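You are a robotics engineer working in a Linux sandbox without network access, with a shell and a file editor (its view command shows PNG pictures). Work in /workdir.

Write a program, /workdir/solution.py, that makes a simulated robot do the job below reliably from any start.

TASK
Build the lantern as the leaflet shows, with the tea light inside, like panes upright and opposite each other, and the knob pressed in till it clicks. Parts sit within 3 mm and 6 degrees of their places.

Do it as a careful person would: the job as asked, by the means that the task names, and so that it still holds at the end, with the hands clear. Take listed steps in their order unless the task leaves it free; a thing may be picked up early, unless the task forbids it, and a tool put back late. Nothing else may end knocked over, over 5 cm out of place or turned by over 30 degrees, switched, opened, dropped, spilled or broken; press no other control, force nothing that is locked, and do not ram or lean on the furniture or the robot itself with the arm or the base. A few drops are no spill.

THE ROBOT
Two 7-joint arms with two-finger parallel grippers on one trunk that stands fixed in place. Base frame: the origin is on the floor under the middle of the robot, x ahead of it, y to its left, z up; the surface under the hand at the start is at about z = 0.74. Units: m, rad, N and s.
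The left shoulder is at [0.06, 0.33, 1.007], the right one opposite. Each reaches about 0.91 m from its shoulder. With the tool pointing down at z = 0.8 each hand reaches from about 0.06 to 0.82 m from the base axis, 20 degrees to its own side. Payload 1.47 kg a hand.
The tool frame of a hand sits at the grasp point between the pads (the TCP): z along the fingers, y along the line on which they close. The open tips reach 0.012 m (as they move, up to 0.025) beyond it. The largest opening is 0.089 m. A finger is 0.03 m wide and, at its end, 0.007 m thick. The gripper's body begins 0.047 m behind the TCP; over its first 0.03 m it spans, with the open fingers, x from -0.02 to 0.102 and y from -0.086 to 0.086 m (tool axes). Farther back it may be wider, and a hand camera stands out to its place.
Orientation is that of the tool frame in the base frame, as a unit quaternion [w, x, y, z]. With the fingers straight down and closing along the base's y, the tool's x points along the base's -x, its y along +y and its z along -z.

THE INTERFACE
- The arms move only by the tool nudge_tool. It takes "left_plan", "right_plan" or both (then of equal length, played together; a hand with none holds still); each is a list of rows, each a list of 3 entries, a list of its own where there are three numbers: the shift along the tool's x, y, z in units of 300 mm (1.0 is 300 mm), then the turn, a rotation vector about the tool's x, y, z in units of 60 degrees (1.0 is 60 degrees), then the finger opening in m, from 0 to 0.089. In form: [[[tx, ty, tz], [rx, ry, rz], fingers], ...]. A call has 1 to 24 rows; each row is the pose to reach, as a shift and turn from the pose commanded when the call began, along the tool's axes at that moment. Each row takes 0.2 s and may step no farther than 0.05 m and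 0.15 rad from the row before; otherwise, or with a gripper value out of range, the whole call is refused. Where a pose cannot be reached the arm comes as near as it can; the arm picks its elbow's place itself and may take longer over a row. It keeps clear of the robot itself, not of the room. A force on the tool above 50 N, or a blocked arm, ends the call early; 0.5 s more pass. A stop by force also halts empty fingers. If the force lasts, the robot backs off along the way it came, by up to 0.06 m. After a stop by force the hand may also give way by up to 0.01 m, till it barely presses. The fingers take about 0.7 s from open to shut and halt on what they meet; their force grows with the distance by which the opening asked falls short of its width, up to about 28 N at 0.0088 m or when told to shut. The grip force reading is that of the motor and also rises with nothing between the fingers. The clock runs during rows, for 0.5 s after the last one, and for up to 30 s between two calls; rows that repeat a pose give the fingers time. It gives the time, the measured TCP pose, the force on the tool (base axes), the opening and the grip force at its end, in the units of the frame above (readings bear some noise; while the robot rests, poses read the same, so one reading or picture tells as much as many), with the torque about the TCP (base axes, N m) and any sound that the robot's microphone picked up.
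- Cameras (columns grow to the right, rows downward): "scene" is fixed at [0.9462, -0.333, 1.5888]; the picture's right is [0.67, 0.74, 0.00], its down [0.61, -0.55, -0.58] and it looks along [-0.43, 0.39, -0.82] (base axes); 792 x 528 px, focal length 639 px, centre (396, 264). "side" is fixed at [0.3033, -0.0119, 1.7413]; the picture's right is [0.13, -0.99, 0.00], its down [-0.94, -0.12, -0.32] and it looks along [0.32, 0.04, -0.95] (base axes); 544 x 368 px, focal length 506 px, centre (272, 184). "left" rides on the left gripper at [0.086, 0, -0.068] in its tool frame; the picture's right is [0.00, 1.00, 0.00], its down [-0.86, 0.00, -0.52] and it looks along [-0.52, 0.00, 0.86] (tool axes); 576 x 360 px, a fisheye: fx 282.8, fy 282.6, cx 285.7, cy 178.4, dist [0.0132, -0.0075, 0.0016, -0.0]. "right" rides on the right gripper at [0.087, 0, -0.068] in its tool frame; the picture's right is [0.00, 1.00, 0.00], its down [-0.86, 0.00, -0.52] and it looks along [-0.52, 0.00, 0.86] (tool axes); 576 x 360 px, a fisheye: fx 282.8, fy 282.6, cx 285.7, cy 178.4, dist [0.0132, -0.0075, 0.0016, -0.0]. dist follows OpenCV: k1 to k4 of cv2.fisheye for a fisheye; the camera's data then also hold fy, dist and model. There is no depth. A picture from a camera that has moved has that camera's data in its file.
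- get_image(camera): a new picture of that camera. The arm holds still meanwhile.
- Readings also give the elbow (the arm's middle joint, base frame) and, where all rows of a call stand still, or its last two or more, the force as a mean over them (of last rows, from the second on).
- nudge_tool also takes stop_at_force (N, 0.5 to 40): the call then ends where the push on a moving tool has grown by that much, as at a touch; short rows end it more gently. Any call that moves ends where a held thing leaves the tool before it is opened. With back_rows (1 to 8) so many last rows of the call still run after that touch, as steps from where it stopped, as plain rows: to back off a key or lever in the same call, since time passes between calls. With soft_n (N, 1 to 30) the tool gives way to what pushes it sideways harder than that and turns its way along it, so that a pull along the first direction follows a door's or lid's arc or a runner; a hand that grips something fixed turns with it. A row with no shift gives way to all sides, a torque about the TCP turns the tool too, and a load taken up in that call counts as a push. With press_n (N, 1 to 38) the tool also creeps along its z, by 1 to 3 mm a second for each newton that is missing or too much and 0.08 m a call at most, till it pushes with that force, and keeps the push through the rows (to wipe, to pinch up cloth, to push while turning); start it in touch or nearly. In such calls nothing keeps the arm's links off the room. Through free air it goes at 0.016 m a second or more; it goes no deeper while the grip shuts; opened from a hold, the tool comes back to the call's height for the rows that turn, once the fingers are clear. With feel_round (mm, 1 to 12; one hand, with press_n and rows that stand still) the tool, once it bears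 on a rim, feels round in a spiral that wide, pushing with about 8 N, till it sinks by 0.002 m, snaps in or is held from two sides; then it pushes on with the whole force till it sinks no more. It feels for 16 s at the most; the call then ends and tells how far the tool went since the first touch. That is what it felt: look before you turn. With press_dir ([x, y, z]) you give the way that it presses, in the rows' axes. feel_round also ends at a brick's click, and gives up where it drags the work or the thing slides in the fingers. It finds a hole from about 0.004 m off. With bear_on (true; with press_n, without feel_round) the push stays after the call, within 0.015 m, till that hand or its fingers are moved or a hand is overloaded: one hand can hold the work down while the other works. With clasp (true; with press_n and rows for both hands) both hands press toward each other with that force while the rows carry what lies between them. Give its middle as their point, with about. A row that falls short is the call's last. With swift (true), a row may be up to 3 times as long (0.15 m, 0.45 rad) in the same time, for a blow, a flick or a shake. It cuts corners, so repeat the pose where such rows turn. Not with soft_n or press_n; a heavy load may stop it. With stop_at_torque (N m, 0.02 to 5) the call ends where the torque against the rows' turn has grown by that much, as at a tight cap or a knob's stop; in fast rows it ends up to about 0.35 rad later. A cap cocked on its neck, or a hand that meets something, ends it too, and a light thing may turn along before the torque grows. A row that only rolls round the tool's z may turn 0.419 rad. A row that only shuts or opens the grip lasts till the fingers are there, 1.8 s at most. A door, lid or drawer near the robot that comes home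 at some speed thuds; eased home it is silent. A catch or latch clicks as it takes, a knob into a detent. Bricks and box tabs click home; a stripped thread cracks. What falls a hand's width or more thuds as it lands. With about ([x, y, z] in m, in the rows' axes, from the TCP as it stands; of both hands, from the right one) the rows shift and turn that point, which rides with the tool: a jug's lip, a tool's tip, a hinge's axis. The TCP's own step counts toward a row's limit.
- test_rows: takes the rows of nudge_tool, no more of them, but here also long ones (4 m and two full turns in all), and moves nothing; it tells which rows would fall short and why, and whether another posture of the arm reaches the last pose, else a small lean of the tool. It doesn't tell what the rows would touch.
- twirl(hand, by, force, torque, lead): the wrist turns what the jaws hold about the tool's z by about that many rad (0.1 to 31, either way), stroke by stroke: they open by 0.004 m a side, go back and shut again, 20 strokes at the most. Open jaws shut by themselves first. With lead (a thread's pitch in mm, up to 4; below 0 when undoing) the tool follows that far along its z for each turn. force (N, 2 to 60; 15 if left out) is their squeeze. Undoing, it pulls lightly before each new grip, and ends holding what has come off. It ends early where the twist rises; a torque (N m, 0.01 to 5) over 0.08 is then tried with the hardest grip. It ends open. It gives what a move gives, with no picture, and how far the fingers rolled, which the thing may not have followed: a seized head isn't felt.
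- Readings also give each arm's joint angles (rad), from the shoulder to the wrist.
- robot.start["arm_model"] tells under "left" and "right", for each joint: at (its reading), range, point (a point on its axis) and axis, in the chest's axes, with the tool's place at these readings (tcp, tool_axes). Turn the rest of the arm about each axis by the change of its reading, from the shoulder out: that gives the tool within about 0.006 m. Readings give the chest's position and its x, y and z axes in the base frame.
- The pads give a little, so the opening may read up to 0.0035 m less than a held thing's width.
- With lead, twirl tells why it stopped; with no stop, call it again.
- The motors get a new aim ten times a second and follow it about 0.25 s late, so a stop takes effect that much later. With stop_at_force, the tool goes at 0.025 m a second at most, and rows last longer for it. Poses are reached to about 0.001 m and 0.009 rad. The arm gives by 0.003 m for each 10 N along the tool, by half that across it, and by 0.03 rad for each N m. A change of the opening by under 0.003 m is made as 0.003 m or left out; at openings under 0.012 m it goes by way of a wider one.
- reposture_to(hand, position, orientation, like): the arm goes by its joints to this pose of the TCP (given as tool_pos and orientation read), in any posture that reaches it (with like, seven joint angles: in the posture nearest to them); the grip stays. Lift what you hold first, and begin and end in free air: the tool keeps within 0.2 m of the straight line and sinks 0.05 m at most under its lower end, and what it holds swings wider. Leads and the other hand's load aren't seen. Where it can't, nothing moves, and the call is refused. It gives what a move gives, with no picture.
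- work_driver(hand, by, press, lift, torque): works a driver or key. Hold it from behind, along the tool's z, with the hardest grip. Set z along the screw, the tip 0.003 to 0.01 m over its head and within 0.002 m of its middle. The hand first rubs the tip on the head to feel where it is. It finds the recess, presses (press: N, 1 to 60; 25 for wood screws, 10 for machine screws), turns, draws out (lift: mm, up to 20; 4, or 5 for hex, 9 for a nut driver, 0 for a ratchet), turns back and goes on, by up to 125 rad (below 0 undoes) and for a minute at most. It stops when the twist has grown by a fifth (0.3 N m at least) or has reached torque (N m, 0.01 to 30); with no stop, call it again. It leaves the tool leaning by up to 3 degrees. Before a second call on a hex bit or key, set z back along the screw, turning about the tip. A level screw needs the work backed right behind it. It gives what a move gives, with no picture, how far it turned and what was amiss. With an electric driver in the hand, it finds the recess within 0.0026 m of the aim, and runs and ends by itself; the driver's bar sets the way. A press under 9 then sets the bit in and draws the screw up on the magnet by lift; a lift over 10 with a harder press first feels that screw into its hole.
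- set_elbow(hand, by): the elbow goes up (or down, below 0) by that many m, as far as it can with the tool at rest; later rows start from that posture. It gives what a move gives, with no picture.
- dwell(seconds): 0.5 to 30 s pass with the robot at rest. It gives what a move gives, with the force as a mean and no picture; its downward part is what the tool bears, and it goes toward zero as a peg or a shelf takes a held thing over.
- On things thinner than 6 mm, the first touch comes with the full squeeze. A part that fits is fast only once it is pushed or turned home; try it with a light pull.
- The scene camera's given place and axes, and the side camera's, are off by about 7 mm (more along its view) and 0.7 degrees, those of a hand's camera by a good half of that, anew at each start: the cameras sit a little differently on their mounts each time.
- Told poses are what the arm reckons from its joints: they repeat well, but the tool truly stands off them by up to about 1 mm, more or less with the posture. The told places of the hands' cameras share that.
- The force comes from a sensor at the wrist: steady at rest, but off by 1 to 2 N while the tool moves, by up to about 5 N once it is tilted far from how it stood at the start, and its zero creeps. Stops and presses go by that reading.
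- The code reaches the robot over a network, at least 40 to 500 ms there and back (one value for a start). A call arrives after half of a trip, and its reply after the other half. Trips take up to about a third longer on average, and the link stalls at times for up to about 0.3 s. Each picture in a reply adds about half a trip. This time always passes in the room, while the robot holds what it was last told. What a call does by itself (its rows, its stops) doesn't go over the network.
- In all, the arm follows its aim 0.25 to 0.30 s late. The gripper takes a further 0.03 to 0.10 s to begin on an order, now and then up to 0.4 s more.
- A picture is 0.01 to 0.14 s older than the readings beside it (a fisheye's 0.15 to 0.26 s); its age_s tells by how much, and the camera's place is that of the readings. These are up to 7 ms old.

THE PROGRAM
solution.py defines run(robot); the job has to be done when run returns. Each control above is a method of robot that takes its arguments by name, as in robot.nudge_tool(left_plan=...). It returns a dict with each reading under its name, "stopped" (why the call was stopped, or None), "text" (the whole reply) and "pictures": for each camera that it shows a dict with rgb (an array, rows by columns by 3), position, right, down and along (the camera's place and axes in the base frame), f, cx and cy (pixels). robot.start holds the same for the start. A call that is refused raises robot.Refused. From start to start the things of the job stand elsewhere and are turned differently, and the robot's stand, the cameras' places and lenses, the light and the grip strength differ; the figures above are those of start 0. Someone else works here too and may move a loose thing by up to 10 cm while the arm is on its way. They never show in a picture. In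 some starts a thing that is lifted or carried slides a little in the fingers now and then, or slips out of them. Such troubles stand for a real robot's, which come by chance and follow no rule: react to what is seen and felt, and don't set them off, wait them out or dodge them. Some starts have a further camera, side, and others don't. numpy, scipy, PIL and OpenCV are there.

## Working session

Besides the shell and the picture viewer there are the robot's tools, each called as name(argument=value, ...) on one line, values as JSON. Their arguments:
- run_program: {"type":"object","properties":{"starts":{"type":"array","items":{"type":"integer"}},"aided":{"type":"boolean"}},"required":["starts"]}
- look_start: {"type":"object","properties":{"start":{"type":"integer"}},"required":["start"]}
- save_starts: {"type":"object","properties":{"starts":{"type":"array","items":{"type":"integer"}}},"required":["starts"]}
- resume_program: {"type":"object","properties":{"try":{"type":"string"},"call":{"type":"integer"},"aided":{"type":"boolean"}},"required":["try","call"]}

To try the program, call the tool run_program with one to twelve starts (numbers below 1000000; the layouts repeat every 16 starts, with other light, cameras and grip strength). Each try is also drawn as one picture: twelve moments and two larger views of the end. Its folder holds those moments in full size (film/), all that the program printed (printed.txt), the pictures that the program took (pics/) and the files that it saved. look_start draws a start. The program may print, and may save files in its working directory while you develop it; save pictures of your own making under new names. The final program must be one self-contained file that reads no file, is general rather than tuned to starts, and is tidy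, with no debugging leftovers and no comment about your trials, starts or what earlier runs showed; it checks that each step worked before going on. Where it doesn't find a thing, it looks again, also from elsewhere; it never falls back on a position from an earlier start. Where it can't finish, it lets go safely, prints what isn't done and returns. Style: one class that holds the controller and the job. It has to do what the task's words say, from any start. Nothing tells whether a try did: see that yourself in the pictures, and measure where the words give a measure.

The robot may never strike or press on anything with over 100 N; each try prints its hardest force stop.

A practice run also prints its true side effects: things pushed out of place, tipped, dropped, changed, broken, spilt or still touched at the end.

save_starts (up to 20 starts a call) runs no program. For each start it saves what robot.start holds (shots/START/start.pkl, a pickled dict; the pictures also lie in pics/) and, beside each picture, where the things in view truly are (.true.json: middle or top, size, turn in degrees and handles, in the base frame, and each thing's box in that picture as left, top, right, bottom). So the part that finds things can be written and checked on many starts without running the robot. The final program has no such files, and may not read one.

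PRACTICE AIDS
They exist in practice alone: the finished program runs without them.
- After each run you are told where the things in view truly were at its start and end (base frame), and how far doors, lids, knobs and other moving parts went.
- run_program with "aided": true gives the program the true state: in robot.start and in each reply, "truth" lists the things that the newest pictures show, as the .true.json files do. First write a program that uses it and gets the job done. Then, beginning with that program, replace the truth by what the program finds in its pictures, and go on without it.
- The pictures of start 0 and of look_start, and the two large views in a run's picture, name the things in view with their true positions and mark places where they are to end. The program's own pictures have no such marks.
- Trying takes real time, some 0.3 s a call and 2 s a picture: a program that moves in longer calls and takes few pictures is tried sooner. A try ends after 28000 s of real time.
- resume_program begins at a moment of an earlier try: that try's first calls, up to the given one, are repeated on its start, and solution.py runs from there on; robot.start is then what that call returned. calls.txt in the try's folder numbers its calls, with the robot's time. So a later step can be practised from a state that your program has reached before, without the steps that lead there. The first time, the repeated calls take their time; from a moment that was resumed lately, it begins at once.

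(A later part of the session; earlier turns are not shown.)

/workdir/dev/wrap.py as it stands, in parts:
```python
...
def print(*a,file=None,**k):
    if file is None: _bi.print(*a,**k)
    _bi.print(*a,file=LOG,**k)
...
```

View /workdir/view/chk209.png

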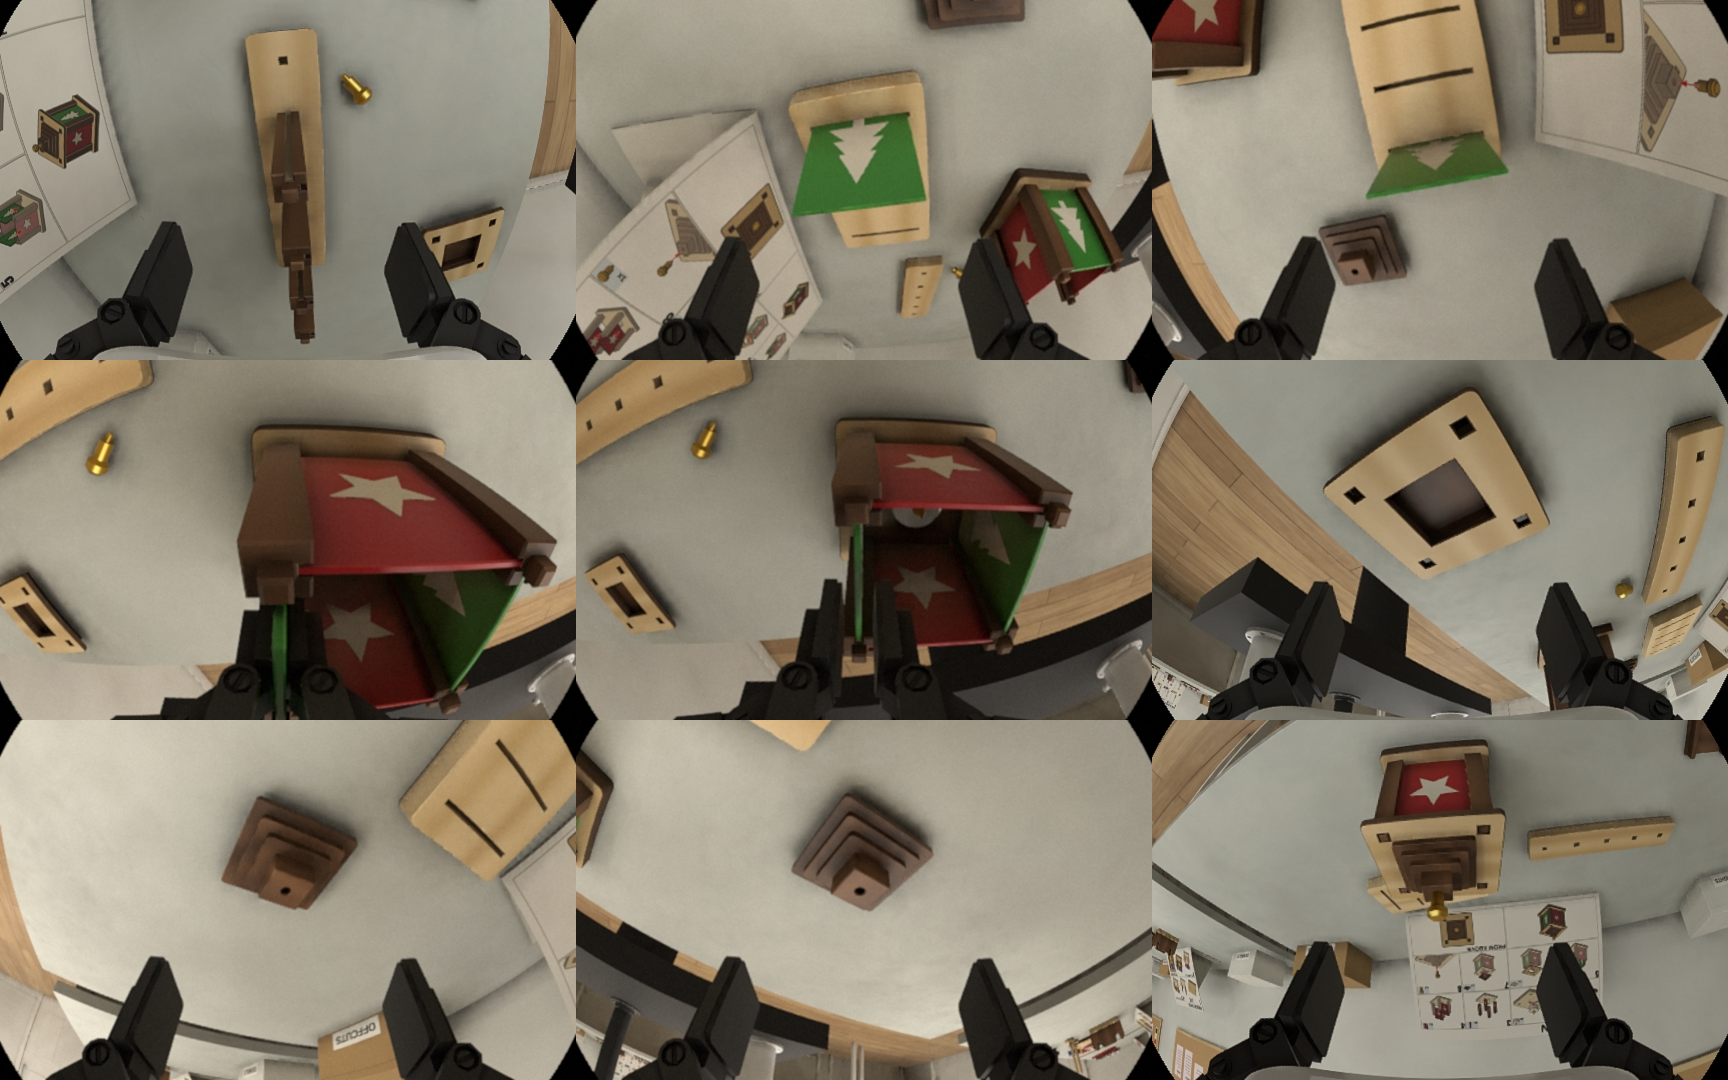

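run_program(starts=[218,219,220,221,222,223,234,237,238,239])

```text
start 218: the program ran to its end; ended at 1216 s after 494 calls; force stops 0; side effects: none; picture: runs/037_start218/film.png
truly, at the start (base frame, m): lantern base middle [0.701, -0.018, 0.747], turned 11.0 degrees; grooved post middle [0.686, 0.357, 0.808], turned 85.0 degrees; grooved post middle [0.681, 0.306, 0.808], turned 175.0 degrees; grooved post middle [0.677, 0.254, 0.808], turned 85.0 degrees; grooved post middle [0.672, 0.202, 0.808], turned 175.0 degrees; battery tea light middle [0.521, 0.084, 0.76], turned -157.0 degrees; red star pane middle [0.584, -0.146, 0.797], turned 21.0 degrees; green tree pane middle [0.62, -0.239, 0.797], turned 21.0 degrees; red star pane middle [0.602, -0.193, 0.797], turned 21.0 degrees; green tree pane middle [0.638, -0.286, 0.797], turned 21.0 degrees; top frame middle [0.523, 0.309, 0.757], turned -101.0 degrees; lantern roof middle [0.557, -0.013, 0.76], turned -53.0 degrees; brass knob middle [0.565, 0.173, 0.747], turned 116.0 degrees
truly, at the end (base frame, m): lantern base middle [0.488, -0.044, 0.747], turned 37.0 degrees; grooved post middle [0.429, -0.036, 0.806], turned -54.0 degrees; grooved post middle [0.497, 0.015, 0.806], turned -142.0 degrees; grooved post middle [0.479, -0.103, 0.806], turned 37.0 degrees; grooved post middle [0.547, -0.053, 0.806], turned 126.0 degrees; battery tea light middle [0.489, -0.044, 0.765], turned 159.0 degrees; red star pane middle [0.513, -0.078, 0.806], turned 37.0 degrees; green tree pane middle [0.522, -0.018, 0.806], turned 127.0 degrees; red star pane middle [0.463, -0.011, 0.806], turned 36.0 degrees; green tree pane middle [0.454, -0.069, 0.806], turned 127.0 degrees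; top frame middle [0.488, -0.044, 0.862], turned -143.0 degrees; lantern roof middle [0.488, -0.043, 0.88], turned -53.0 degrees; brass knob middle [0.488, -0.043, 0.909], turned 53.0 degrees; frame rest middle [0.523, 0.309, 0.747], turned -101.0 degrees
Setback: the tea light is not where it was seen.
The lantern is built.

start 219: the program ran to its end; ended at 996 s after 429 calls; force stops 0; side effects: none; picture: runs/037_start219/film.png
truly, at the start (base frame, m): lantern base middle [0.498, 0.058, 0.747], turned 139.0 degrees; grooved post middle [0.622, 0.408, 0.808], turned 113.0 degrees; grooved post middle [0.643, 0.36, 0.808], turned -157.0 degrees; grooved post middle [0.663, 0.312, 0.808], turned 113.0 degrees; grooved post middle [0.683, 0.264, 0.808], turned -157.0 degrees; battery tea light middle [0.519, -0.075, 0.76], turned 166.0 degrees; red star pane middle [0.641, -0.109, 0.797], turned 21.0 degrees; green tree pane middle [0.676, -0.203, 0.797], turned 21.0 degrees; red star pane middle [0.659, -0.156, 0.797], turned 21.0 degrees; green tree pane middle [0.694, -0.25, 0.797], turned 21.0 degrees; top frame middle [0.491, 0.263, 0.757], turned -96.0 degrees; lantern roof middle [0.504, -0.163, 0.76], turned 76.0 degrees; brass knob middle [0.681, 0.003, 0.747], turned 102.0 degrees; pane block middle [0.667, -0.178, 0.751], turned -69.0 degrees; frame rest middle [0.491, 0.263, 0.747], turned -96.0 degrees
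truly, at the end (base frame, m): lantern base middle [0.499, 0.058, 0.747], turned 139.0 degrees; grooved post middle [0.439, 0.054, 0.807], turned -41.0 degrees; grooved post middle [0.495, 0.117, 0.806], turned -131.0 degrees; grooved post middle [0.503, -0.001, 0.806], turned 50.0 degrees; grooved post middle [0.559, 0.062, 0.807], turned 139.0 degrees; battery tea light middle [0.499, 0.058, 0.765], turned 169.0 degrees; red star pane middle [0.531, 0.03, 0.806], turned 48.0 degrees; green tree pane middle [0.527, 0.089, 0.806], turned 139.0 degrees; red star pane middle [0.467, 0.086, 0.806], turned 49.0 degrees; green tree pane middle [0.471, 0.026, 0.806], turned 139.0 degrees; top frame middle [0.499, 0.058, 0.863], turned -131.0 degrees; lantern roof middle [0.499, 0.058, 0.88], turned 139.0 degrees; brass knob middle [0.499, 0.058, 0.909], turned 143.0 degrees; frame rest middle [0.491, 0.263, 0.747], turned -96.0 degrees
The lantern is built.

start 220: the program ran to its end; ended at 1079 s after 421 calls; force stops 0; side effects: none; picture: runs/037_start220/film.png
truly, at the start (base frame, m): lantern base middle [0.461, -0.065, 0.747], turned -97.0 degrees; grooved post middle [0.669, 0.334, 0.808], turned 86.0 degrees; grooved post middle [0.665, 0.282, 0.808], turned 176.0 degrees; grooved post middle [0.662, 0.23, 0.808], turned 86.0 degrees; grooved post middle [0.658, 0.178, 0.808], turned 176.0 degrees; battery tea light middle [0.67, -0.015, 0.76], turned -7.0 degrees; red star pane middle [0.6, -0.089, 0.797], turned 0.0 degrees; green tree pane middle [0.6, -0.189, 0.797], turned 0.0 degrees; red star pane middle [0.6, -0.139, 0.797], turned 0.0 degrees; green tree pane middle [0.6, -0.239, 0.797], turned 0.0 degrees; top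 frame middle [0.453, 0.259, 0.757], turned -111.0 degrees; lantern roof middle [0.433, -0.261, 0.76], turned 157.0 degrees; brass knob middle [0.545, 0.084, 0.747], turned -8.0 degrees; pane block middle [0.6, -0.162, 0.751], turned -90.0 degrees
truly, at the end (base frame, m): lantern base middle [0.461, -0.065, 0.747], turned -97.0 degrees; grooved post middle [0.414, -0.102, 0.806], turned -7.0 degrees; grooved post middle [0.425, -0.018, 0.806], turned -96.0 degrees; grooved post middle [0.498, -0.112, 0.806], turned 83.0 degrees; grooved post middle [0.508, -0.028, 0.806], turned 172.0 degrees; battery tea light middle [0.46, -0.065, 0.765], turned 60.0 degrees; red star pane middle [0.42, -0.06, 0.806], turned 83.0 degrees; green tree pane middle [0.456, -0.106, 0.806], turned -6.0 degrees; red star pane middle [0.503, -0.07, 0.806], turned 83.0 degrees; green tree pane middle [0.466, -0.023, 0.806], turned -7.0 degrees; top frame middle [0.461, -0.065, 0.862], turned 173.0 degrees; lantern roof middle [0.462, -0.065, 0.88], turned 173.0 degrees; brass knob middle [0.462, -0.064, 0.909], turned -37.0 degrees; frame rest middle [0.452, 0.259, 0.747], turned -111.0 degrees
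The lantern is built.

start 221: the program ran to its end; ended at 1082 s after 464 calls; force stops 0; side effects: none; picture: runs/037_start221/film.png
truly, at the start (base frame, m): lantern base middle [0.522, 0.043, 0.747], turned -131.0 degrees; grooved post middle [0.673, 0.32, 0.808], turned 89.0 degrees; grooved post middle [0.672, 0.268, 0.808], turned 179.0 degrees; grooved post middle [0.671, 0.216, 0.808], turned 89.0 degrees; grooved post middle [0.67, 0.164, 0.808], turned 179.0 degrees; battery tea light middle [0.408, -0.125, 0.76], turned -2.0 degrees; red star pane middle [0.637, -0.263, 0.797], turned 11.0 degrees; green tree pane middle [0.655, -0.361, 0.797], turned 11.0 degrees; red star pane middle [0.646, -0.312, 0.797], turned 11.0 degrees; green tree pane middle [0.665, -0.41, 0.797], turned 11.0 degrees; top frame middle [0.464, 0.25, 0.757], turned -112.0 degrees; lantern roof middle [0.552, -0.107, 0.76], turned 152.0 degrees; brass knob middle [0.577, 0.354, 0.747], turned -168.0 degrees; pane block middle [0.65, -0.335, 0.751], turned -79.0 degrees
truly, at the end (base frame, m): lantern base middle [0.523, 0.043, 0.747], turned -131.0 degrees; grooved post middle [0.464, 0.038, 0.806], turned -40.0 degrees; grooved post middle [0.518, 0.102, 0.806], turned -130.0 degrees; grooved post middle [0.527, -0.016, 0.806], turned 48.0 degrees; grooved post middle [0.582, 0.047, 0.806], turned 138.0 degrees; battery tea light middle [0.524, 0.043, 0.765], turned 35.0 degrees; red star pane middle [0.555, 0.016, 0.806], turned 49.0 degrees; green tree pane middle [0.55, 0.075, 0.806], turned 139.0 degrees; red star pane middle [0.491, 0.071, 0.806], turned 50.0 degrees; green tree pane middle [0.496, 0.011, 0.806], turned 139.0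 degrees; top frame middle [0.523, 0.043, 0.863], turned -131.0 degrees; lantern roof middle [0.522, 0.043, 0.88], turned 139.0 degrees; brass knob middle [0.522, 0.043, 0.909], turned -116.0 degrees; frame rest middle [0.464, 0.25, 0.747], turned -113.0 degrees
Setback: the tea light is not where it was seen.
The lantern is built.

start 222: the program ran to its end; ended at 948 s after 456 calls; force stops 0; side effects: none; picture: runs/037_start222/film.png
truly, at the start (base frame, m): lantern base middle [0.678, 0.006, 0.747], turned -32.0 degrees; grooved post middle [0.633, 0.339, 0.808], turned 88.0 degrees; grooved post middle [0.631, 0.287, 0.808], turned 178.0 degrees; grooved post middle [0.628, 0.235, 0.808], turned 88.0 degrees; grooved post middle [0.626, 0.183, 0.808], turned 178.0 degrees; battery tea light middle [0.534, 0.109, 0.76], turned -34.0 degrees; red star pane middle [0.702, -0.223, 0.797], turned 2.0 degrees; green tree pane middle [0.706, -0.323, 0.797], turned 2.0 degrees; red star pane middle [0.704, -0.273, 0.797], turned 2.0 degrees; green tree pane middle [0.708, -0.373, 0.797], turned 2.0 degrees; top frame middle [0.482, 0.258, 0.757], turned -54.0 degrees; lantern roof middle [0.548, -0.236, 0.76], turned -56.0 degrees; brass knob middle [0.721, 0.278, 0.747], turned 81.0 degrees; pane block middle [0.705, -0.296, 0.751], turned -88.0 degrees
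truly, at the end (base frame, m): lantern base middle [0.538, -0.035, 0.747], turned -32.0 degrees; grooved post middle [0.48, -0.048, 0.807], turned -31.0 degrees; grooved post middle [0.525, 0.023, 0.806], turned -122.0 degrees; grooved post middle [0.551, -0.093, 0.806], turned 57.0 degrees; grooved post middle [0.596, -0.022, 0.807], turned 148.0 degrees; battery tea light middle [0.538, -0.035, 0.765], turned -37.0 degrees; red star pane middle [0.502, -0.013, 0.806], turned 58.0 degrees; green tree pane middle [0.516, -0.07, 0.806], turned -32.0 degrees; red star pane middle [0.574, -0.058, 0.806], turned 58.0 degrees; green tree pane middle [0.561, 0.001, 0.806], turned -32.0 degrees; top frame middle [0.538, -0.035, 0.863], turned -122.0 degrees; lantern roof middle [0.538, -0.034, 0.88], turned -32.0 degrees; brass knob middle [0.538, -0.034, 0.909], turned 73.0 degrees; frame rest middle [0.482, 0.258, 0.747], turned -54.0 degrees
The lantern is built.

start 223: the program ran to its end; ended at 1203 s after 472 calls; force stops 0; side effects: none; picture: runs/037_start223/film.png
truly, at the start (base frame, m): lantern base middle [0.549, 0.171, 0.747], turned 88.0 degrees; grooved post middle [0.749, 0.432, 0.808], turned 86.0 degrees; grooved post middle [0.745, 0.381, 0.808], turned 176.0 degrees; grooved post middle [0.742, 0.329, 0.808], turned 86.0 degrees; grooved post middle [0.738, 0.277, 0.808], turned 176.0 degrees; battery tea light middle [0.526, -0.091, 0.76], turned 161.0 degrees; red star pane middle [0.706, 0.054, 0.797], turned -4.0 degrees; green tree pane middle [0.699, -0.046, 0.797], turned -4.0 degrees; red star pane middle [0.702, 0.004, 0.797], turned -4.0 degrees; green tree pane middle [0.695, -0.096, 0.797], turned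 -4.0 degrees; top frame middle [0.534, 0.356, 0.757], turned -93.0 degrees; lantern roof middle [0.66, -0.215, 0.76], turned 20.0 degrees; brass knob middle [0.639, 0.346, 0.747], turned 125.0 degrees; frame rest middle [0.534, 0.356, 0.747], turned -93.0 degrees
truly, at the end (base frame, m): lantern base middle [0.48, 0.096, 0.747], turned 88.0 degrees; grooved post middle [0.436, 0.055, 0.807], turned -2.0 degrees; grooved post middle [0.439, 0.14, 0.806], turned -90.0 degrees; grooved post middle [0.52, 0.052, 0.806], turned 87.0 degrees; grooved post middle [0.524, 0.136, 0.806], turned 178.0 degrees; battery tea light middle [0.48, 0.095, 0.765], turned -172.0 degrees; red star pane middle [0.478, 0.054, 0.806], turned -2.0 degrees; green tree pane middle [0.438, 0.097, 0.806], turned 87.0 degrees; red star pane middle [0.482, 0.138, 0.806], turned -3.0 degrees; green tree pane middle [0.522, 0.094, 0.806], turned 87.0 degrees; top frame middle [0.48, 0.096, 0.863], turned -92.0 degrees; lantern roof middle [0.481, 0.096, 0.88], turned 87.0 degrees; brass knob middle [0.481, 0.096, 0.909], turned 12.0 degrees; frame rest middle [0.533, 0.356, 0.747], turned -93.0 degrees
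The lantern is built.

start 234: the program ran to its end; ended at 1177 s after 520 calls; force stops 0; side effects: none; picture: runs/037_start234/film.png
truly, at the start (base frame, m): lantern base middle [0.701, -0.018, 0.747], turned 11.0 degrees; grooved post middle [0.686, 0.357, 0.808], turned 85.0 degrees; grooved post middle [0.681, 0.306, 0.808], turned 175.0 degrees; grooved post middle [0.677, 0.254, 0.808], turned 85.0 degrees; grooved post middle [0.672, 0.202, 0.808], turned 175.0 degrees; battery tea light middle [0.521, 0.084, 0.76], turned -157.0 degrees; red star pane middle [0.584, -0.146, 0.797], turned 21.0 degrees; green tree pane middle [0.62, -0.239, 0.797], turned 21.0 degrees; red star pane middle [0.602, -0.193, 0.797], turned 21.0 degrees; green tree pane middle [0.638, -0.286, 0.797], turned 21.0 degrees; top frame middle [0.523, 0.309, 0.757], turned -101.0 degrees; lantern roof middle [0.557, -0.013, 0.76], turned -53.0 degrees; brass knob middle [0.565, 0.173, 0.747], turned 116.0 degrees; pane block middle [0.611, -0.215, 0.751], turned -69.0 degrees
truly, at the end (base frame, m): lantern base middle [0.468, -0.05, 0.747], turned 39.0 degrees; grooved post middle [0.409, -0.043, 0.806], turned -52.0 degrees; grooved post middle [0.474, 0.009, 0.806], turned -141.0 degrees; grooved post middle [0.461, -0.109, 0.806], turned 39.0 degrees; grooved post middle [0.527, -0.056, 0.806], turned 130.0 degrees; battery tea light middle [0.467, -0.05, 0.765], turned -160.0 degrees; red star pane middle [0.494, -0.083, 0.806], turned 39.0 degrees; green tree pane middle [0.5, -0.024, 0.806], turned 129.0 degrees; red star pane middle [0.441, -0.017, 0.806], turned 38.0 degrees; green tree pane middle [0.435, -0.076, 0.806], turned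 128.0 degrees; top frame middle [0.468, -0.05, 0.862], turned -141.0 degrees; lantern roof middle [0.469, -0.051, 0.88], turned -51.0 degrees; brass knob middle [0.468, -0.051, 0.909], turned 53.0 degrees; frame rest middle [0.522, 0.308, 0.747], turned -101.0 degrees
The lantern is built.

start 237: the program ran to its end; ended at 977 s after 433 calls; force stops 0; side effects: none; picture: runs/037_start237/film.png
truly, at the start (base frame, m): lantern base middle [0.522, 0.043, 0.747], turned -131.0 degrees; grooved post middle [0.673, 0.32, 0.808], turned 89.0 degrees; grooved post middle [0.672, 0.268, 0.808], turned 179.0 degrees; grooved post middle [0.671, 0.216, 0.808], turned 89.0 degrees; grooved post middle [0.67, 0.164, 0.808], turned 179.0 degrees; battery tea light middle [0.408, -0.125, 0.76], turned -2.0 degrees; red star pane middle [0.637, -0.263, 0.797], turned 11.0 degrees; green tree pane middle [0.655, -0.361, 0.797], turned 11.0 degrees; red star pane middle [0.646, -0.312, 0.797], turned 11.0 degrees; green tree pane middle [0.665, -0.41, 0.797], turned 11.0 degrees; top frame middle [0.464, 0.25, 0.757], turned -112.0 degrees; lantern roof middle [0.552, -0.107, 0.76], turned 152.0 degrees; brass knob middle [0.577, 0.354, 0.747], turned -168.0 degrees
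truly, at the end (base frame, m): lantern base middle [0.522, 0.043, 0.747], turned -131.0 degrees; grooved post middle [0.463, 0.038, 0.806], turned -37.0 degrees; grooved post middle [0.518, 0.102, 0.806], turned -130.0 degrees; grooved post middle [0.527, -0.016, 0.806], turned 48.0 degrees; grooved post middle [0.582, 0.047, 0.806], turned 139.0 degrees; battery tea light middle [0.523, 0.043, 0.765], turned 39.0 degrees; red star pane middle [0.555, 0.016, 0.806], turned 49.0 degrees; green tree pane middle [0.55, 0.074, 0.806], turned 139.0 degrees; red star pane middle [0.491, 0.07, 0.806], turned 49.0 degrees; green tree pane middle [0.496, 0.011, 0.806], turned 139.0 degrees; top frame middle [0.523, 0.043, 0.862], turned -131.0 degrees; lantern roof middle [0.522, 0.043, 0.88], turned 139.0 degrees; brass knob middle [0.522, 0.043, 0.909], turned -116.0 degrees; frame rest middle [0.464, 0.25, 0.747], turned -113.0 degrees
The lantern is built.

start 238: the program ran to its end; ended at 1060 s after 440 calls; force stops 0; side effects: none; picture: runs/037_start238/film.png
truly, at the start (base frame, m): lantern base middle [0.678, 0.006, 0.747], turned -32.0 degrees; grooved post middle [0.633, 0.339, 0.808], turned 88.0 degrees; grooved post middle [0.631, 0.287, 0.808], turned 178.0 degrees; grooved post middle [0.628, 0.235, 0.808], turned 88.0 degrees; grooved post middle [0.626, 0.183, 0.808], turned 178.0 degrees; battery tea light middle [0.534, 0.109, 0.76], turned -34.0 degrees; red star pane middle [0.702, -0.223, 0.797], turned 2.0 degrees; green tree pane middle [0.706, -0.323, 0.797], turned 2.0 degrees; red star pane middle [0.704, -0.273, 0.797], turned 2.0 degrees; green tree pane middle [0.708, -0.373, 0.797], turned 2.0 degrees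; top frame middle [0.482, 0.258, 0.757], turned -54.0 degrees; lantern roof middle [0.548, -0.236, 0.76], turned -56.0 degrees; brass knob middle [0.721, 0.278, 0.747], turned 81.0 degrees
truly, at the end (base frame, m): lantern base middle [0.527, -0.036, 0.747], turned -32.0 degrees; grooved post middle [0.469, -0.05, 0.807], turned -29.0 degrees; grooved post middle [0.513, 0.021, 0.806], turned -120.0 degrees; grooved post middle [0.541, -0.094, 0.806], turned 58.0 degrees; grooved post middle [0.585, -0.022, 0.807], turned 148.0 degrees; battery tea light middle [0.528, -0.037, 0.765], turned -56.0 degrees; red star pane middle [0.491, -0.014, 0.806], turned 58.0 degrees; green tree pane middle [0.506, -0.072, 0.806], turned -32.0 degrees; red star pane middle [0.563, -0.059, 0.806], turned 58.0 degrees; green tree pane middle [0.55, -0.001, 0.806], turned -31.0 degrees; top frame middle [0.527, -0.036, 0.863], turned -122.0 degrees; lantern roof middle [0.527, -0.036, 0.88], turned -32.0 degrees; brass knob middle [0.527, -0.036, 0.909], turned 74.0 degrees; frame rest middle [0.482, 0.258, 0.747], turned -54.0 degrees
The lantern is built.

start 239: the program ran to its end; ended at 1033 s after 478 calls; force stops 0; side effects: none; picture: runs/037_start239/film.png
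truly, at the start (base frame, m): lantern base middle [0.549, 0.171, 0.747], turned 88.0 degrees; grooved post middle [0.749, 0.432, 0.808], turned 86.0 degrees; grooved post middle [0.745, 0.38, 0.808], turned 176.0 degrees; grooved post middle [0.742, 0.328, 0.808], turned 86.0 degrees; grooved post middle [0.738, 0.276, 0.808], turned 176.0 degrees; battery tea light middle [0.526, -0.091, 0.76], turned 161.0 degrees; red star pane middle [0.706, 0.054, 0.797], turned -4.0 degrees; green tree pane middle [0.699, -0.046, 0.797], turned -4.0 degrees; red star pane middle [0.702, 0.004, 0.797], turned -4.0 degrees; green tree pane middle [0.695, -0.096, 0.797], turned -4.0 degrees; top frame middle [0.534, 0.356, 0.757], turned -93.0 degrees; lantern roof middle [0.66, -0.215, 0.76], turned 20.0 degrees; brass knob middle [0.639, 0.346, 0.747], turned 124.0 degrees; frame rest middle [0.534, 0.356, 0.747], turned -93.0 degrees; post block middle [0.742, 0.328, 0.748], turned -94.0 degrees; pane block middle [0.701, -0.02, 0.751], turned -94.0 degrees
truly, at the end (base frame, m): lantern base middle [0.48, 0.096, 0.747], turned 87.0 degrees; grooved post middle [0.436, 0.055, 0.806], turned -2.0 degrees; grooved post middle [0.44, 0.14, 0.806], turned -92.0 degrees; grooved post middle [0.52, 0.052, 0.806], turned 87.0 degrees; grooved post middle [0.524, 0.136, 0.806], turned 177.0 degrees; battery tea light middle [0.481, 0.096, 0.765], turned -163.0 degrees; red star pane middle [0.478, 0.054, 0.806], turned -3.0 degrees; green tree pane middle [0.438, 0.097, 0.806], turned 87.0 degrees; red star pane middle [0.482, 0.138, 0.806], turned -3.0 degrees; green tree pane middle [0.521, 0.094, 0.806], turned 87.0 degrees; top frame middle [0.48, 0.095, 0.862], turned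 -93.0 degrees; lantern roof middle [0.481, 0.095, 0.88], turned 87.0 degrees; brass knob middle [0.481, 0.095, 0.909], turned 13.0 degrees; frame rest middle [0.534, 0.356, 0.747], turned -93.0 degrees
The lantern is built.
```

View /workdir/runs/037_start218/film.png

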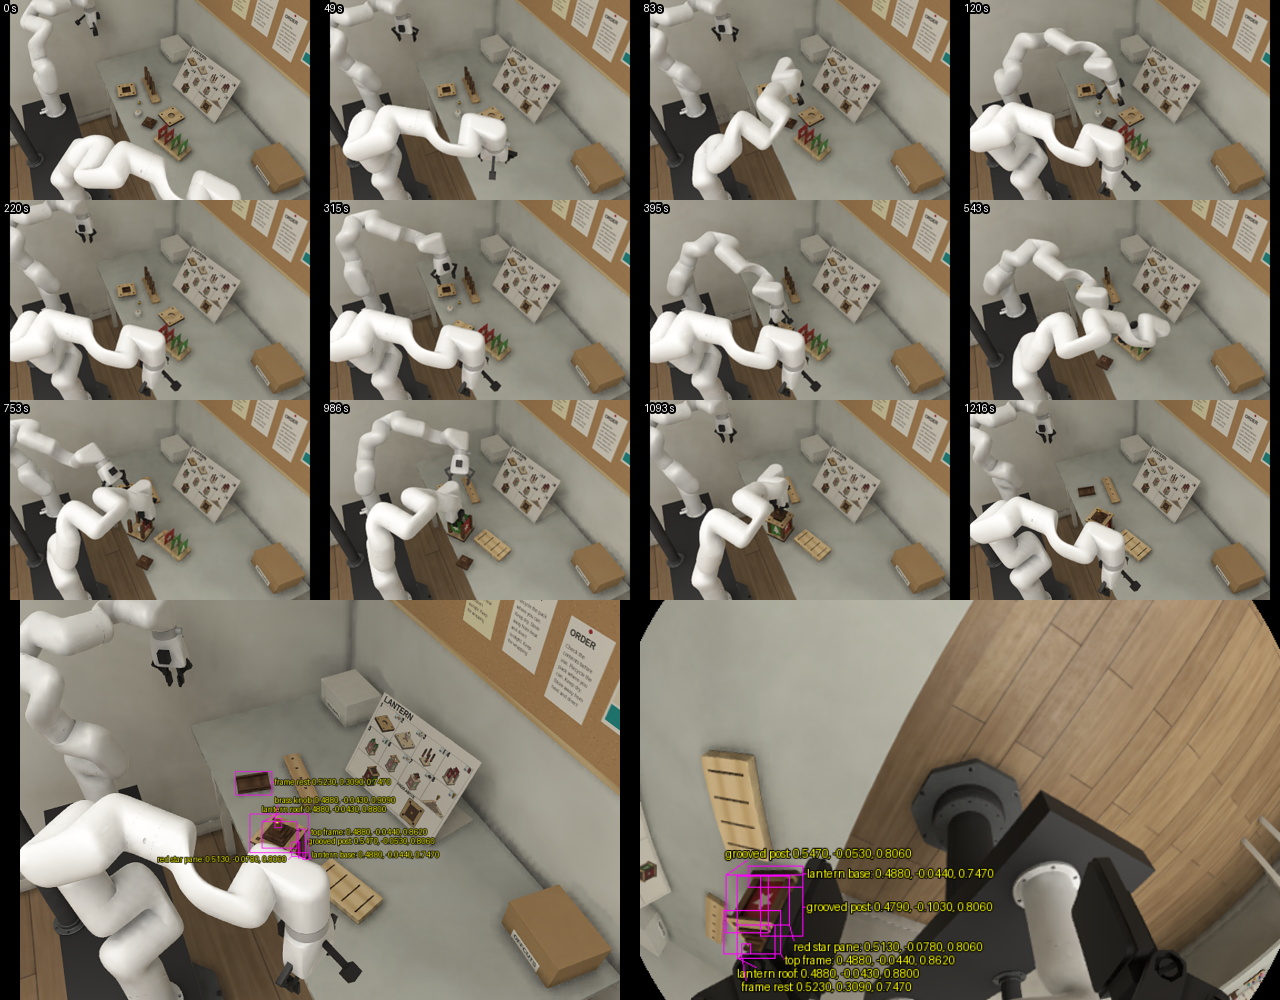

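```bash
cd /workdir; cmp solution.py dev/final_036.py && echo "same as batch 036"; cmp solution.py runs/037_start218/solution.py && echo "same as batch 037"
grep -nE "open\(|pickle|truth|\.save\(|imwrite|debug|DEBUG|TODO|trial|start [0-9]|np\.load|^import|^from|^class |^def run" solution.py
echo; for d in runs/036_* runs/037_*; do echo "$d: $(tr '\n' '|' < $d/printed.txt)"; done
python - <<'E'
import numpy as np
# true end poses of batch 037, as reported: base, 4 posts, light, 4 panes, frame, roof, knob  (x mm, y mm, turn deg)
D={218:[(488,-44,37),(429,-36,-54),(497,15,-142),(479,-103,37),(547,-53,126),(489,-44,0),(513,-78,37),(522,-18,127),(463,-11,36),(454,-69,127),(488,-44,-143),(488,-43,-53),(488,-43,0)],
219:[(499,58,139),(439,54,-41),(495,117,-131),(503,-1,50),(559,62,139),(499,58,0),(531,30,48),(527,89,139),(467,86,49),(471,26,139),(499,58,-131),(499,58,139),(499,58,0)],
220:[(461,-65,-97),(414,-102,-7),(425,-18,-96),(498,-112,83),(508,-28,172),(460,-65,0),(420,-60,83),(456,-106,-6),(503,-70,83),(466,-23,-7),(461,-65,173),(462,-65,173),(462,-64,0)],
221:[(523,43,-131),(464,38,-40),(518,102,-130),(527,-16,48),(582,47,138),(524,43,0),(555,16,49),(550,75,139),(491,71,50),(496,11,139),(523,43,-131),(522,43,139),(522,43,0)],
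222:[(538,-35,-32),(480,-48,-31),(525,23,-122),(551,-93,57),(596,-22,148),(538,-35,0),(502,-13,58),(516,-70,-32),(574,-58,58),(561,1,-32),(538,-35,-122),(538,-34,-32),(538,-34,0)],
223:[(480,96,88),(436,55,-2),(439,140,-90),(520,52,87),(524,136,178),(480,95,0),(478,54,-2),(438,97,87),(482,138,-3),(522,94,87),(480,96,-92),(481,96,87),(481,96,0)],
234:[(468,-50,39),(409,-43,-52),(474,9,-141),(461,-109,39),(527,-56,130),(467,-50,0),(494,-83,39),(500,-24,129),(441,-17,38),(435,-76,128),(468,-50,-141),(469,-51,-51),(468,-51,0)],
237:[(522,43,-131),(463,38,-37),(518,102,-130),(527,-16,48),(582,47,139),(523,43,0),(555,16,49),(550,74,139),(491,70,49),(496,11,139),(523,43,-131),(522,43,139),(522,43,0)],
238:[(527,-36,-32),(469,-50,-29),(513,21,-120),(541,-94,58),(585,-22,148),(528,-37,0),(491,-14,58),(506,-72,-32),(563,-59,58),(550,-1,-31),(527,-36,-122),(527,-36,-32),(527,-36,0)],
239:[(480,96,87),(436,55,-2),(440,140,-92),(520,52,87),(524,136,177),(481,96,0),(478,54,-3),(438,97,87),(482,138,-3),(521,94,87),(480,95,-93),(481,95,87),(481,95,0)]}
for s,v in D.items():
    v=np.array(v,float);a=np.radians(v[0,2]);R=np.array([[np.cos(a),np.sin(a)],[-np.sin(a),np.cos(a)]])
    p=(v[:,:2]-v[0,:2])@R.T;e=np.linalg.norm(p-42*np.round(p/42),axis=1)
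    t=np.abs((v[:,2]-v[0,2]+45)%90-45)[[1,2,3,4,6,7,8,9,10,11]]
    print(s,'worst %.1f mm, %.0f deg'%(e.max(),t.max()),'like panes opposite:',np.abs(p[6]+p[8]).max()<3 and np.abs(p[7]+p[9]).max()<3)
E
```

```text
same as batch 036
same as batch 037
7:import contextlib
8:import itertools
9:from types import SimpleNamespace as Record
11:import cv2
12:import numpy as np
13:from numpy.linalg import inv, norm
14:from scipy import ndimage
15:from scipy.spatial import ConvexHull
16:from scipy.spatial.transform import Rotation
582:    """The few distinct poses that suit the views best, each improved by random trials of the given size."""
590:            trials, middle = np.tile(np.eye(4), (len(steps), 1, 1)), pose(moved(best, form.middle))
591:            trials[:, :3, :3], trials[:, :3, 3] = Rotation.from_rotvec(steps[:, 3:], degrees=True).as_matrix(), steps[:, :3]
592:            trials = middle @ trials @ inv(middle) @ best
593:            marks = outline_scores(form, trials, views)
594:            best = trials[marks.argmax()]
763:class LanternBuilder:
891:        trials = np.array([pose(inward * pull + shift * step / count) @ tool
893:        found = solve_from(arm, trials, np.tile(joints, (len(trials), 1))).reshape(count, -1, 7)
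1110:            trial, others = Record(**vars(thing)), self.scenery(thing)
1113:                if self.measure(trial, views) > 0.4:
1115:                    if abs(moved(trial.pose - thing.pose, thing.shape.skin)).max() >= 2.5:
1116:                        thing.pose = trial.pose
1128:            found.append(min((where @ yawed(turn) for turn in QUARTERS), key=lambda trial: norm(turn_of(inv(before) @ trial))))
1240:                trial = self.new_thing('post', self.base.pose @ slot.pose @ pose(turn=turn or UPRIGHT), None)
1242:                support = fit([trial], others, views, (0.3, 0.3, 0.3, lean, lean, 0.5), reaches, axes=trial.pose)
1243:                marks.append((support - toll, trial.pose))
1591:        def trial(start, views, spread, reaches):
1596:        first, place = trial(before, [own], (2, 2, 0.7, 0.1, 0.1, 1.5), (6, 3, 2))
1598:        second, seen = trial(place, [side], (3, 3, 1.5, 0.3, 0.3, 1.5), (8, 4, 2, 2))
1600:            place = trial(levelled(seen, TABLE), [side], (3, 3, 0.02, 0.02, 0.02, 1.5), (5, 3, 2))[1]
1601:            place = trial(place, [own, side], (1, 1, 0.02, 0.02, 0.02, 1), (3, 2))[1]
1620:            trial = Record(**{**vars(part), 'pose': axes @ pose((0, 0, slide), (0, swing, 0)) @ inv(axes) @ part.pose})
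1621:            support = fit([trial], others, views, (1, 0.4, 5, 0.4, 2, 0.01), (10, 5, 2, 2), axes=axes)
1622:            marks.append((support - 0.1 * bool(slide or swing), trial.pose))
1656:        trial, others = Record(**vars(roof)), self.scenery(roof)
1657:        fit([trial], others, [self.look(other_hand(hand))], (3, 3, 1.5, 0.3, 0.3, 1.5), (8, 4, 2))
1658:        before, trial.pose = trial.pose, raised(2) @ trial.pose
1660:        fit([trial], others, [self.look(other_hand(hand))], (0.02, 0.02, 4, 0.02, 0.02, 0.02))
1662:        return (trial.pose - before)[2, 3]
1713:        for trial in TRIALS:
1718:            shift = spec.play * (trial[0] * np.cross(aside, (0, 0, 1)) + trial[1] * aside)
1749:        for trial in TRIALS[:6]:
1750:            self.line_up(hand, pose((*trial, hover)) @ goal)
1844:def run(robot):

runs/036_start208: The lantern is built.|
runs/036_start209: The lantern is built.|
runs/036_start210: The lantern is built.|
runs/036_start211: Setback: the post slipped out of the fingers.|Setback: the post slipped out of the fingers.|The lantern is built.|
runs/036_start212: The lantern is built.|
runs/036_start213: Setback: no post is to be seen.|The lantern is built.|
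runs/036_start214: Setback: the knob could not be grasped as it lay.|The lantern is built.|
runs/036_start215: The lantern is built.|
runs/036_start216: Setback: the post slipped out of the fingers.|The lantern is built.|
runs/036_start217: The lantern is built.|
runs/037_start218: Setback: the tea light is not where it was seen.|The lantern is built.|
runs/037_start219: The lantern is built.|
runs/037_start220: The lantern is built.|
runs/037_start221: Setback: the tea light is not where it was seen.|The lantern is built.|
runs/037_start222: The lantern is built.|
runs/037_start223: The lantern is built.|
runs/037_start234: The lantern is built.|
runs/037_start237: The lantern is built.|
runs/037_start238: The lantern is built.|
runs/037_start239: The lantern is built.|
218 worst 1.0 mm, 1 deg like panes opposite: True
219 worst 0.8 mm, 1 deg like panes opposite: True
220 worst 1.4 mm, 1 deg like panes opposite: True
221 worst 1.0 mm, 1 deg like panes opposite: True
222 worst 1.0 mm, 1 deg like panes opposite: True
223 worst 1.0 mm, 2 deg like panes opposite: True
234 worst 1.4 mm, 1 deg like panes opposite: True
237 worst 1.6 mm, 4 deg like panes opposite: True
238 worst 1.4 mm, 3 deg like panes opposite: True
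239 worst 1.4 mm, 1 deg like panes opposite: True
```

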